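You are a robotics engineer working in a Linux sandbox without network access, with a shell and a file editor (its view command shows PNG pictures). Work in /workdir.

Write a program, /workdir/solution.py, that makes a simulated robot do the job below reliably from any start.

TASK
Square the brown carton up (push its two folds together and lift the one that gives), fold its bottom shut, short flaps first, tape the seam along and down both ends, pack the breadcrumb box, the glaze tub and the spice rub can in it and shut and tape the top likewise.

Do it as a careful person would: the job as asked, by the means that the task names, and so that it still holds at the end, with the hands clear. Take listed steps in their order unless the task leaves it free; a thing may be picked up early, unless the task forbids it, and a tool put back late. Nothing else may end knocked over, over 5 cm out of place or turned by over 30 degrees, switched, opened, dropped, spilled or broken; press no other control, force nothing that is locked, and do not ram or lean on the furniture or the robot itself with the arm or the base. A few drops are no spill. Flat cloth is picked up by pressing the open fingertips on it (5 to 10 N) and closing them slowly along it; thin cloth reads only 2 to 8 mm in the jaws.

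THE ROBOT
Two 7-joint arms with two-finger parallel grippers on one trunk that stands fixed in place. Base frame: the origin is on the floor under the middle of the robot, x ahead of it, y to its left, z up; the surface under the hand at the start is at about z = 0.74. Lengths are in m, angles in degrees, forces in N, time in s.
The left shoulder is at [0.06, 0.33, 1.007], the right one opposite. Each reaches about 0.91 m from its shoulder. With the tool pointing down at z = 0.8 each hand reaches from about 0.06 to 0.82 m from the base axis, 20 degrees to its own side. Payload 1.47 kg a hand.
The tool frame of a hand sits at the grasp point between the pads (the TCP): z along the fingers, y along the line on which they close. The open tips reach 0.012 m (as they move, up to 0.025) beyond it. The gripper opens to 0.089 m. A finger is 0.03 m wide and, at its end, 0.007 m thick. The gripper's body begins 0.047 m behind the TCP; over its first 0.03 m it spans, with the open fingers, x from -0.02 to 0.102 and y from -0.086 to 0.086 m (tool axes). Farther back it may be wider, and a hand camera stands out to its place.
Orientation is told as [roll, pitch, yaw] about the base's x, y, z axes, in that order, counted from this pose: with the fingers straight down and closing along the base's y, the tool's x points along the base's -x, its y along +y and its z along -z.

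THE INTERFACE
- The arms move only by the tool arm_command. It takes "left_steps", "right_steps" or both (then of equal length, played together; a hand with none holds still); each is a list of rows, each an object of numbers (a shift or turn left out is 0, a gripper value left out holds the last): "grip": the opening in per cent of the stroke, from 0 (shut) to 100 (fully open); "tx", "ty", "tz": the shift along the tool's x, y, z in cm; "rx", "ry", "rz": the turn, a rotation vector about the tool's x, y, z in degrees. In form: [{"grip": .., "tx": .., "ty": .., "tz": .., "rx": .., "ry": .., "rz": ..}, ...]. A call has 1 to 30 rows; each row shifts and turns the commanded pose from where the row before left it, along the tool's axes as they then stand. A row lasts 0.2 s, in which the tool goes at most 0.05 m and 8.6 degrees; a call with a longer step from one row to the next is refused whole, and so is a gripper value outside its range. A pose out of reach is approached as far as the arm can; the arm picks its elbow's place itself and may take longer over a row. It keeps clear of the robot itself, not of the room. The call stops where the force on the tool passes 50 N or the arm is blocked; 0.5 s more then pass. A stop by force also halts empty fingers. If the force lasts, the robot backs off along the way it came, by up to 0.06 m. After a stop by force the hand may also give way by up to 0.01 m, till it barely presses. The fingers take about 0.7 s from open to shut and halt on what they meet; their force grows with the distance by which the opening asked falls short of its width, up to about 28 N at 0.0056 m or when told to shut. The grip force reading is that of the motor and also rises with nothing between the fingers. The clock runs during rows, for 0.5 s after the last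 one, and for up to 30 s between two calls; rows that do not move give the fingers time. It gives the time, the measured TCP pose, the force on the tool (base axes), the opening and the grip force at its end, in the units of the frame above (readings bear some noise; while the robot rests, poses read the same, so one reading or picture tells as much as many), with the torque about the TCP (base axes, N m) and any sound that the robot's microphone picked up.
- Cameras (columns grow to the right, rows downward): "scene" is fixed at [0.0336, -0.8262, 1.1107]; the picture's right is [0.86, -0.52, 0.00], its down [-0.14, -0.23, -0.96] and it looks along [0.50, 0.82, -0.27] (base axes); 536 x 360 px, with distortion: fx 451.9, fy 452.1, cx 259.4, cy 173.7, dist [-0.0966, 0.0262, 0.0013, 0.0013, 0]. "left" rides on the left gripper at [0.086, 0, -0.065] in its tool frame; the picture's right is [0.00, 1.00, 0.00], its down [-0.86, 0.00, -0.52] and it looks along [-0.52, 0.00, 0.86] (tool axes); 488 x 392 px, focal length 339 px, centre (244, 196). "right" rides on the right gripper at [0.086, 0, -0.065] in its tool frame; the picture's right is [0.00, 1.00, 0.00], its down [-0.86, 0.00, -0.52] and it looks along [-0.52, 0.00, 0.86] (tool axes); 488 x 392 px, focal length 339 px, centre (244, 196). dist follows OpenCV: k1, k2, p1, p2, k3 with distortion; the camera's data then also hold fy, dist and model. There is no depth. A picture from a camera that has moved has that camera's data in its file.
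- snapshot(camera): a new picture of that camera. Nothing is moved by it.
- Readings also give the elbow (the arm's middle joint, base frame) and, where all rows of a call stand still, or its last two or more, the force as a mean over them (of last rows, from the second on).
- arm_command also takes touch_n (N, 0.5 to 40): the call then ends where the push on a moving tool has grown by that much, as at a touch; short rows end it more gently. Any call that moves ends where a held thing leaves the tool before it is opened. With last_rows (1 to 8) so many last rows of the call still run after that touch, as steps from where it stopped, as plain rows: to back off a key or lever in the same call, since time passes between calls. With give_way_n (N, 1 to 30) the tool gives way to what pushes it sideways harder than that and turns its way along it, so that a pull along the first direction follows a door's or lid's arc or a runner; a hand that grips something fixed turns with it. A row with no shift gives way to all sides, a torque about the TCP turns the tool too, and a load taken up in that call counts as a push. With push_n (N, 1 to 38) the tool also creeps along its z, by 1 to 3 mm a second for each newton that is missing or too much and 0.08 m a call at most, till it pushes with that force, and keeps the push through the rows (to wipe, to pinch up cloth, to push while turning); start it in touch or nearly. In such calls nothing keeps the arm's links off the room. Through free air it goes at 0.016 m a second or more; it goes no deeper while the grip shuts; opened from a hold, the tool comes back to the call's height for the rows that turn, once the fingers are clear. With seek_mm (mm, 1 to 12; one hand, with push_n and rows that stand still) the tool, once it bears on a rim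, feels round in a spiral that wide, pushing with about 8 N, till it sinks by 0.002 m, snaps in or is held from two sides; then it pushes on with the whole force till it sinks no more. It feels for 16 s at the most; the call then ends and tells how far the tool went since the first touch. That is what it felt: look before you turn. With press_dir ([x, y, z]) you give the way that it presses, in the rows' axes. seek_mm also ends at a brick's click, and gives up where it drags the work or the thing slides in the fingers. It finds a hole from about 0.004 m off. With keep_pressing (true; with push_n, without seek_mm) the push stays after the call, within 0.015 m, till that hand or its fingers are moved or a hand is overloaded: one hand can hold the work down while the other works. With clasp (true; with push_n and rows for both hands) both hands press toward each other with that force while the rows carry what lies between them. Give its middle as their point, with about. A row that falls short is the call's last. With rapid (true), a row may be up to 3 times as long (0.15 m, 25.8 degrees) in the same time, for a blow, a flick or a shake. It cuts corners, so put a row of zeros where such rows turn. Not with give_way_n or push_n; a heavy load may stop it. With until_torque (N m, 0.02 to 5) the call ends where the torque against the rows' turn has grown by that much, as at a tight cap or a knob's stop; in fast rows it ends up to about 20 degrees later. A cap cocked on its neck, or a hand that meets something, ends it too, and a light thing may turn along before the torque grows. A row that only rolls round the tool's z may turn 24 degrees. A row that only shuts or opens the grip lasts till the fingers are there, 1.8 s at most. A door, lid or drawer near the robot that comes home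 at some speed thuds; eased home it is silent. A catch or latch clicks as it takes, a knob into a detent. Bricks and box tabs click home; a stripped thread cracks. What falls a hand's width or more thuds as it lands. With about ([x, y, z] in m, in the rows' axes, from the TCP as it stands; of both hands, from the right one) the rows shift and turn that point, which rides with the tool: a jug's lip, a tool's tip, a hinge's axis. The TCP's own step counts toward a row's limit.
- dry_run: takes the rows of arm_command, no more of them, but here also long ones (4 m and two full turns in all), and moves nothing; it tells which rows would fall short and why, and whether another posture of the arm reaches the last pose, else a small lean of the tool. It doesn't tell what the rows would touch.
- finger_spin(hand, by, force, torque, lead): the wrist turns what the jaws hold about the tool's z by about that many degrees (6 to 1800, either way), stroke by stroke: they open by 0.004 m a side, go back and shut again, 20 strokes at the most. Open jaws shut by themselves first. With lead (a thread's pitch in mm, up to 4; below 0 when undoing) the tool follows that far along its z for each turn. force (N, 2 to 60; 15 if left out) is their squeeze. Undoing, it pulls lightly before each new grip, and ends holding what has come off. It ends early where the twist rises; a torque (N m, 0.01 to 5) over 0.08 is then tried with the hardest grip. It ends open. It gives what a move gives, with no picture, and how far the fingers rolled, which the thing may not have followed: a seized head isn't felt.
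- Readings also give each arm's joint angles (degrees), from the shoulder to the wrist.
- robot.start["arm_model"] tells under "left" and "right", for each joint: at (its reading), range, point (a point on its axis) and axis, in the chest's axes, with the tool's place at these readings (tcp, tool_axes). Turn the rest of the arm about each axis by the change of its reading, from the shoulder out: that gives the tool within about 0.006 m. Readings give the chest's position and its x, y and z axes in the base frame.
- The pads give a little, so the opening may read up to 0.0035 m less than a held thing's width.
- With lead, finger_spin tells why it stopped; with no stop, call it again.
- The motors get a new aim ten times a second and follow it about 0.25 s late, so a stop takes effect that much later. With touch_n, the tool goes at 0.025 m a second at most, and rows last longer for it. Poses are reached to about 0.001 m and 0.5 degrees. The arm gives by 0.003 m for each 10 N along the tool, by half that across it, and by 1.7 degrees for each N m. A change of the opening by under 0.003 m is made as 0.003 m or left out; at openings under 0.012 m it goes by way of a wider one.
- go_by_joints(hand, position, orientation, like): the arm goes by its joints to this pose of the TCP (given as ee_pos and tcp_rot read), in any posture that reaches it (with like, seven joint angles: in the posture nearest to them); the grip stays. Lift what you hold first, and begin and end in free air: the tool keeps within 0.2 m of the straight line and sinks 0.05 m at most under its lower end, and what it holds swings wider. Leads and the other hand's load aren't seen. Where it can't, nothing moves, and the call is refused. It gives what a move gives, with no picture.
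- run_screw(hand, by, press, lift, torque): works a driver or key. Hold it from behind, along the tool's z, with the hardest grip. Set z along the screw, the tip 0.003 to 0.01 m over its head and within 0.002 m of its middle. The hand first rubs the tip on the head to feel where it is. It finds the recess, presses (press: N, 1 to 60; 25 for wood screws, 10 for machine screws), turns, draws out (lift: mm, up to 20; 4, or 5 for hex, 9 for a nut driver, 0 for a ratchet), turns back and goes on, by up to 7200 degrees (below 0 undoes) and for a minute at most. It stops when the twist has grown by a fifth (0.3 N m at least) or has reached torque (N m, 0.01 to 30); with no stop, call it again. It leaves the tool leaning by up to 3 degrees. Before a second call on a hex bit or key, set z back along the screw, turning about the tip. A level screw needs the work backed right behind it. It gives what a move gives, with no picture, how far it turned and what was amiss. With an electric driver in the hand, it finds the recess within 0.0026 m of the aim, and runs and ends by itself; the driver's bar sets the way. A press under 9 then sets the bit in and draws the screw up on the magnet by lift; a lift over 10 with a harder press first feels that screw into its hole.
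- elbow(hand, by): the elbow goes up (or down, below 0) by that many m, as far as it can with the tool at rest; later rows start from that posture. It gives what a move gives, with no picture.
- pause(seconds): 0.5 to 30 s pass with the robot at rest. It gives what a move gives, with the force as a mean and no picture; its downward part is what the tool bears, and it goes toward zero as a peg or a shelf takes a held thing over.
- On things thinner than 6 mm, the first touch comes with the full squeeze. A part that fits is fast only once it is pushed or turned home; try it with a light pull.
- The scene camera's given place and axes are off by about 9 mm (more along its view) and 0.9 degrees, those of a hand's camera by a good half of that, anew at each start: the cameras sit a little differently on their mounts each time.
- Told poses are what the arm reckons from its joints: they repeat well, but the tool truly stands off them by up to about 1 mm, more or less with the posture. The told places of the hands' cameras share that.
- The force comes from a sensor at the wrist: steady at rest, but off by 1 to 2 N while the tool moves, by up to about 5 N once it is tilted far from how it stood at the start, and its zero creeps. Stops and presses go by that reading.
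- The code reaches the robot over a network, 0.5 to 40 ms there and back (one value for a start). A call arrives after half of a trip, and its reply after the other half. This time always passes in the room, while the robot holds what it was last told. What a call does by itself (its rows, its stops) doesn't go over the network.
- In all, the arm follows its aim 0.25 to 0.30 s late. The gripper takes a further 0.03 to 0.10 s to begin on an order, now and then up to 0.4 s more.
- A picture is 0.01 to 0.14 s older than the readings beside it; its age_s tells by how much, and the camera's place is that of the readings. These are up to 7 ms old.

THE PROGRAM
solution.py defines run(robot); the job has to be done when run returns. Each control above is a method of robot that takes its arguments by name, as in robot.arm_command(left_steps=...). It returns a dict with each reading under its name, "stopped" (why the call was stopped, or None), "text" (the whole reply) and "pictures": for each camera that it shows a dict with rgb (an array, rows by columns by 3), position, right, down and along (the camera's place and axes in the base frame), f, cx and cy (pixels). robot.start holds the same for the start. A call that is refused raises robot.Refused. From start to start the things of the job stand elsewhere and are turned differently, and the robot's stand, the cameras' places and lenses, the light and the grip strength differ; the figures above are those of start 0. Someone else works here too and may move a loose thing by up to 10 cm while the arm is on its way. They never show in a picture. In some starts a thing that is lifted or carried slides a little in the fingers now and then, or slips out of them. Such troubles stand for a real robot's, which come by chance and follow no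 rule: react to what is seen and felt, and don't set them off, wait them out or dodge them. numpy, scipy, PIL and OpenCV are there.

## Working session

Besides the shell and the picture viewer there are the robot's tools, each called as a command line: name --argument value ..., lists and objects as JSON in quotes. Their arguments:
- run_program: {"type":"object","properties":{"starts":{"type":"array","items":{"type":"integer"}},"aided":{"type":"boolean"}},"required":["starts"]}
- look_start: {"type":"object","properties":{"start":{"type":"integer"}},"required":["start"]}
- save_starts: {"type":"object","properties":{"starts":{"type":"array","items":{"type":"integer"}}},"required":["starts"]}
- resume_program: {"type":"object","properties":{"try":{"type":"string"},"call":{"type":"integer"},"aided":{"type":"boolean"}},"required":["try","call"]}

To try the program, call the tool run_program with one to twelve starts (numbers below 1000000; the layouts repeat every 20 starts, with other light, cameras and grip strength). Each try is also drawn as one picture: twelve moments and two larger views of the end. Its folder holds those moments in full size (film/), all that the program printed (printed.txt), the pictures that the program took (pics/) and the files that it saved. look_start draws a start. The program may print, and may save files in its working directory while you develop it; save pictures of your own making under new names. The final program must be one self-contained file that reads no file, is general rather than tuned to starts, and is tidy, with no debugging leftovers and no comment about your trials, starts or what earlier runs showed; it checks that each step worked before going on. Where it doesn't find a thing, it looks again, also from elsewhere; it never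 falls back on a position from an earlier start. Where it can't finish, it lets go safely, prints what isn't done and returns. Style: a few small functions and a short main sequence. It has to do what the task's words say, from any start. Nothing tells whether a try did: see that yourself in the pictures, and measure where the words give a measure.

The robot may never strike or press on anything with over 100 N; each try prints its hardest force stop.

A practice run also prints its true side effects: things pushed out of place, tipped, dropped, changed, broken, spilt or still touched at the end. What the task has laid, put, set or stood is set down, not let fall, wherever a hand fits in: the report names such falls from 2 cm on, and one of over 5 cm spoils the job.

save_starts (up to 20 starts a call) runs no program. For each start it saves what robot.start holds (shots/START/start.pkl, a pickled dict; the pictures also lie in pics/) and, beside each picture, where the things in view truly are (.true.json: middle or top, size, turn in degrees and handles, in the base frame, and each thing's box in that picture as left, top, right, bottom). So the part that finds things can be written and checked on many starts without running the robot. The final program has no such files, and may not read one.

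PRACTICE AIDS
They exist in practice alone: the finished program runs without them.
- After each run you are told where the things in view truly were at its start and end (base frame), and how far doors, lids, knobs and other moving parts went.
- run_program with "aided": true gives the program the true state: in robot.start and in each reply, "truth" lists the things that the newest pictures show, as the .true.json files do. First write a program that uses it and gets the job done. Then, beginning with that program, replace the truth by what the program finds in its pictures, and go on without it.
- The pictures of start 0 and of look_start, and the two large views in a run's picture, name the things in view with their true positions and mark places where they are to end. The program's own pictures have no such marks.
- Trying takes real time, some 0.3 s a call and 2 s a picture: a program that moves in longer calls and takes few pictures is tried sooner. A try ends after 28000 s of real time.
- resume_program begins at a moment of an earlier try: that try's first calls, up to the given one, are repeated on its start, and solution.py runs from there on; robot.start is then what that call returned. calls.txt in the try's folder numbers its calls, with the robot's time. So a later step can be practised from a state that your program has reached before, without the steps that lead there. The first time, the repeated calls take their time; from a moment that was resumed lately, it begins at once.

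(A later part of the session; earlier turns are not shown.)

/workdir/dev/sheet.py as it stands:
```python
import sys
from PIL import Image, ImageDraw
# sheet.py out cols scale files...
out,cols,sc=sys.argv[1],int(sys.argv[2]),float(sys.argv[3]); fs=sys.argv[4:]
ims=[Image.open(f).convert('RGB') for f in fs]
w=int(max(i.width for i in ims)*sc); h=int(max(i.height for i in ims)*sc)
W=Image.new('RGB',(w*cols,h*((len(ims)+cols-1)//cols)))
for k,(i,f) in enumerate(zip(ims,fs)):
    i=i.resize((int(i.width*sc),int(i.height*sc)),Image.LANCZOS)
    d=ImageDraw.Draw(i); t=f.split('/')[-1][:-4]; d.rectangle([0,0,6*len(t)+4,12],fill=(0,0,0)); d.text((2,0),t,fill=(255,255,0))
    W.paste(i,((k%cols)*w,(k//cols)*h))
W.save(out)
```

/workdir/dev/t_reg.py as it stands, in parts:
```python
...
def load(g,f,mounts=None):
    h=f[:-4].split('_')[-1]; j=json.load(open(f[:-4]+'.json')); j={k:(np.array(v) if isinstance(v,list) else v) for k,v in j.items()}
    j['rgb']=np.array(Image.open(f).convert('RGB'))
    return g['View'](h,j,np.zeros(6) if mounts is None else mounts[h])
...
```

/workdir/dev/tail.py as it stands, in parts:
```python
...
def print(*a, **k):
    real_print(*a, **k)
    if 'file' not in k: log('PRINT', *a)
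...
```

View /workdir/tmp/a.png

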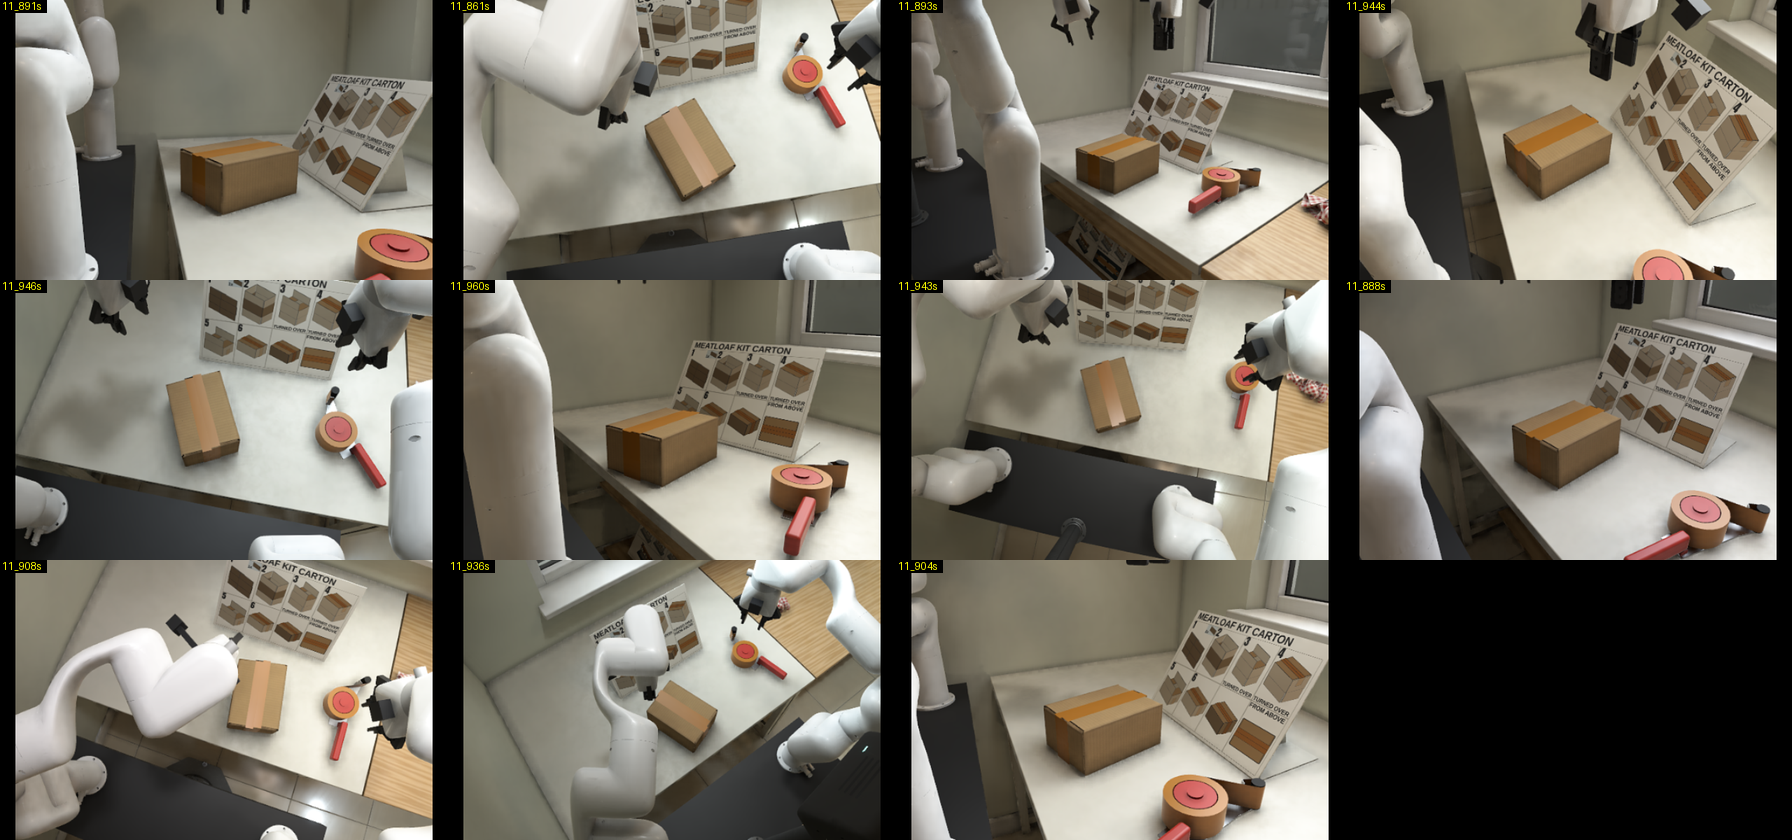

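View /workdir/tmp/b.png

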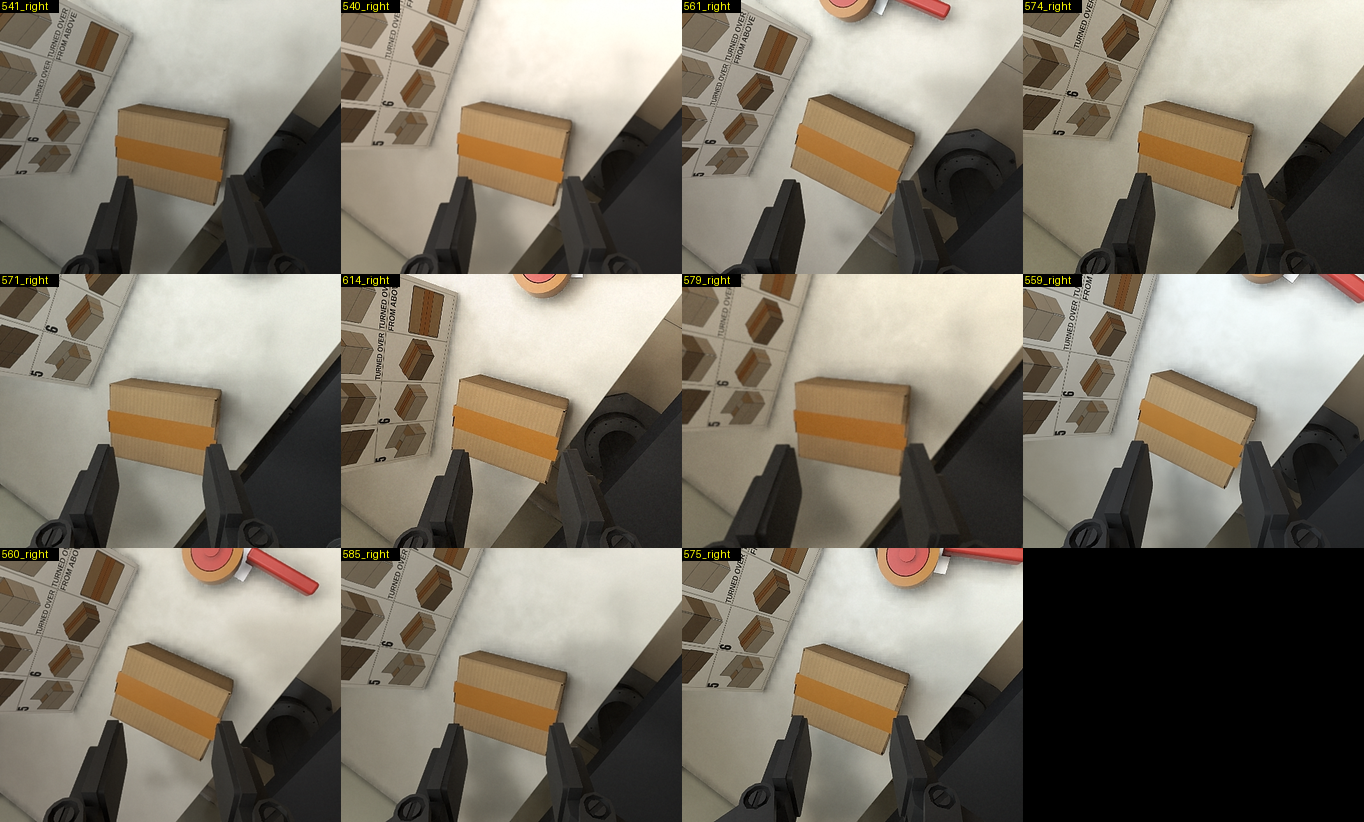

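View /workdir/runs/086_start99/film.png

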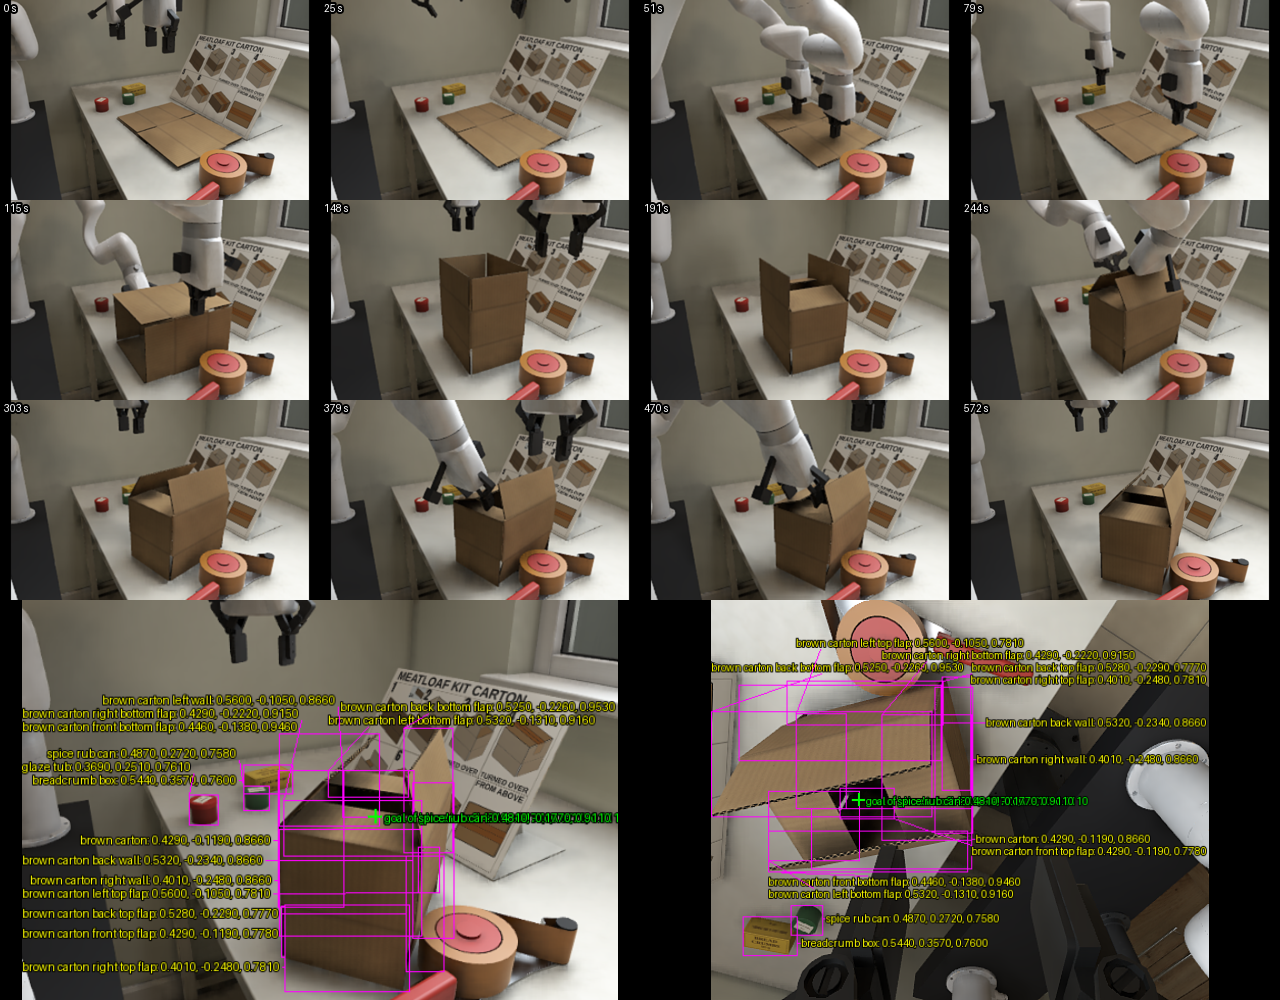

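```bash
cd /workdir; python3 dev/sheet.py tmp/c.png 4 0.8 runs/086_start99/pics/{152_left,154_right,159_left,160_right,163_left,164_right,175_left,177_right,182_left,186_left,188_right,192_left}.png; sed -n 125,172p runs/086_start99/calls.txt | cut -c1-160 | tr '\n' ';'; sed -n 1,33p src/7_steps.py; sed -n 112,126p src/6_paths.py
```

```text
125 214.2 s go_by_joints;126 214.2 s snapshot;127 216.9 s go_by_joints;128 216.9 s snapshot;129 218.9 s arm_command;130 220.6 s go_by_joints;131 222.0 s go_by_joints;132 223.9 s arm_command;133 224.0 s snapshot;134 224.0 s snapshot;135 228.3 s arm_command;136 228.3 s snapshot;137 228.4 s snapshot;138 230.3 s arm_command;139 234.2 s arm_command;140 235.4 s arm_command;141 237.2 s arm_command;142 238.9 s arm_command;143 244.1 s arm_command;144 247.6 s pause;145 250.8 s arm_command;146 252.2 s go_by_joints;147 252.2 s snapshot;148 254.4 s go_by_joints;149 254.5 s snapshot;150 257.9 s arm_command;151 263.5 s go_by_joints;152 265.1 s arm_command;153 265.1 s snapshot;154 266.9 s arm_command;155 272.6 s go_by_joints;156 272.6 s snapshot;157 274.9 s go_by_joints;158 274.9 s snapshot;159 277.3 s arm_command;160 282.9 s go_by_joints;161 284.4 s arm_command;162 284.5 s snapshot;163 285.6 s arm_command;164 285.6 s snapshot;165 287.7 s arm_command;166 289.0 s arm_command;167 289.7 s arm_command;168 290.5 s arm_command;169 291.3 s arm_command;170 292.0 s arm_command;171 292.8 s arm_command;172 293.6 s arm_command;
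# ---------------------------------------------------------------- steps

LYING = carton_shape(OPEN, OPEN, TABLE + HALF_WIDE, turn(X, 90))
ON_END = carton_shape(OPEN, SHUT, TABLE + HALF_LONG, np.column_stack([Z, -X, -Y]))


class End(NamedTuple):
    """One end of the carton while it is uppermost."""
    name: str
    lower: tuple        # the flaps at the other end
    height: float       # of the walls' middle
    peak: float         # how far its short flaps can be bent
    leftmost: float     # y of the place where it is taped, on a narrow table

    def shape(self, short=0, long=0):
        return carton_shape((short, long), self.lower, self.height)

    @property
    def top(self):
        return self.height + LONG_HINGE + CARD / 2

    @property
    def clear(self):
        """A height at which the fingers pass over its upright flaps."""
        return self.top + 0.125


BOTTOM = End("bottom", OPEN, ON_FLAPS, 137, -0.07)
TOP = End("top", SHUT, ON_BOTTOM, 128, -0.02)
SET, ROOF, SPREAD = 75, 50, -22     # where flaps spring back to: folded short, folded long and spread long ones




def edge_flap_path(place, height, hand, angles):
    """Folds a long flap by bearing down on its top edge, which keeps the carton from sliding, then on its face."""
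    inward, roll = place.across * SIDE[hand], 30 * (hand == "left")
    hinge = place.point(z=height + LONG_HINGE) - inward * (HALF_WIDE - CARD / 2)
    poses = []
    for angle in angles:
        on_face = fold_pose(hinge, inward, angle, 0.052, 38)
        on_edge = tool_at(hinge + FLAP * toward(Z, inward, angle) - Z * 0.002, on_face.R, vec(0, 0, TIP))
        poses.append(Pose(on_edge.blend(on_face, ramp(angle, 20, 66)).p, on_face.R @ turn(Z, roll)))
    return poses


def seam_pose(place, top):
```

View /workdir/tmp/c.png

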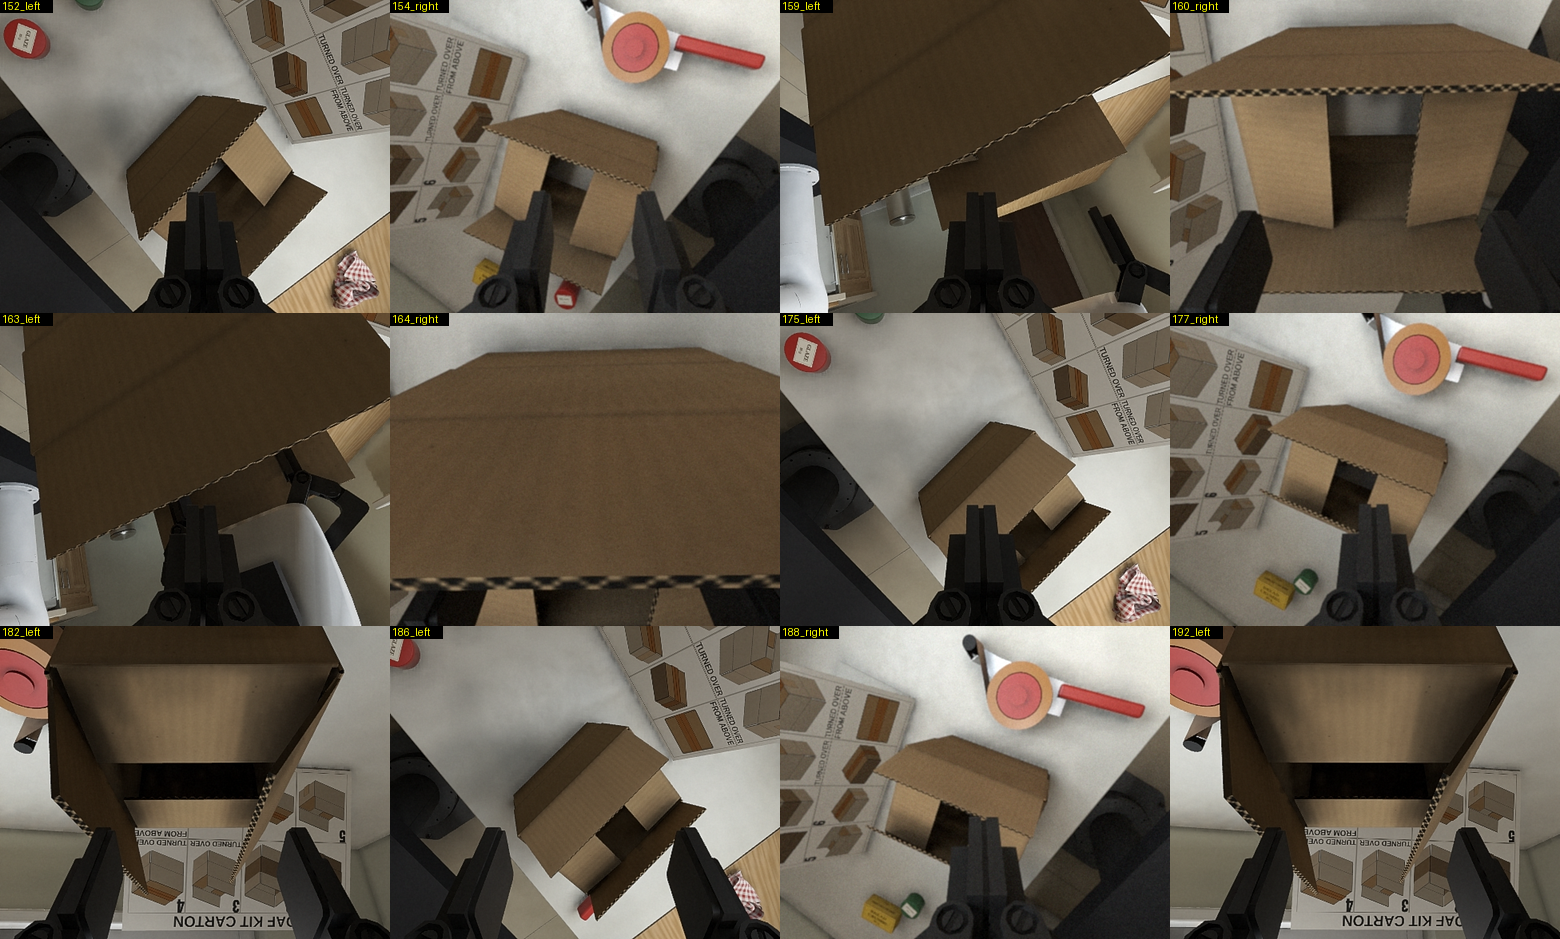

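```bash
cd /workdir; cmp solution.py runs/086_start106/solution.py && echo "solution.py is the tested file"; grep -n "open(\|truth\|pickle\|debug\|TODO" solution.py; cat > dev/t_in.py <<'EOF'
import glob,json,sys
import numpy as np
for s in "88 96 97 98 100 101 102 103 104 105 106".split():
    c=[]
    for f in sorted(glob.glob(f'/workdir/runs/086_start{s}/pics/*left.json')):
        j=json.load(open(f))
        if abs(j['position'][2]-1.22)<0.008 and j['along'][2]<-0.98: c.append(f[:-5]+'.png')
    print(c[-1])
EOF
python3 dev/sheet.py tmp/a.png 4 0.8 $(python3 dev/t_in.py)
```

```text
solution.py is the tested file
```

View /workdir/tmp/a.png

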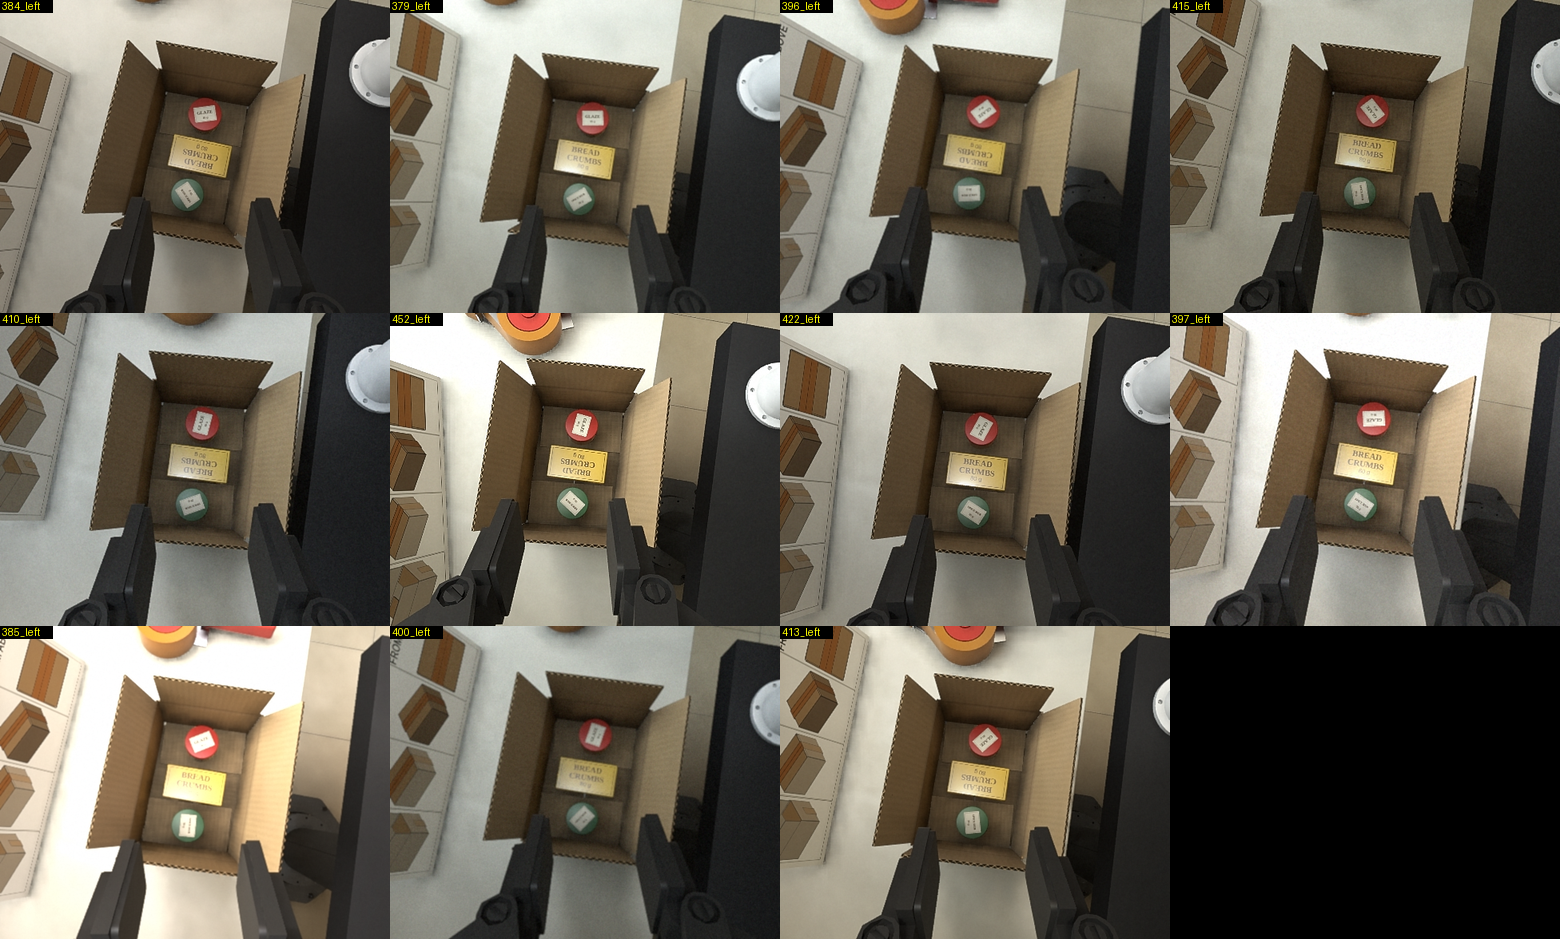

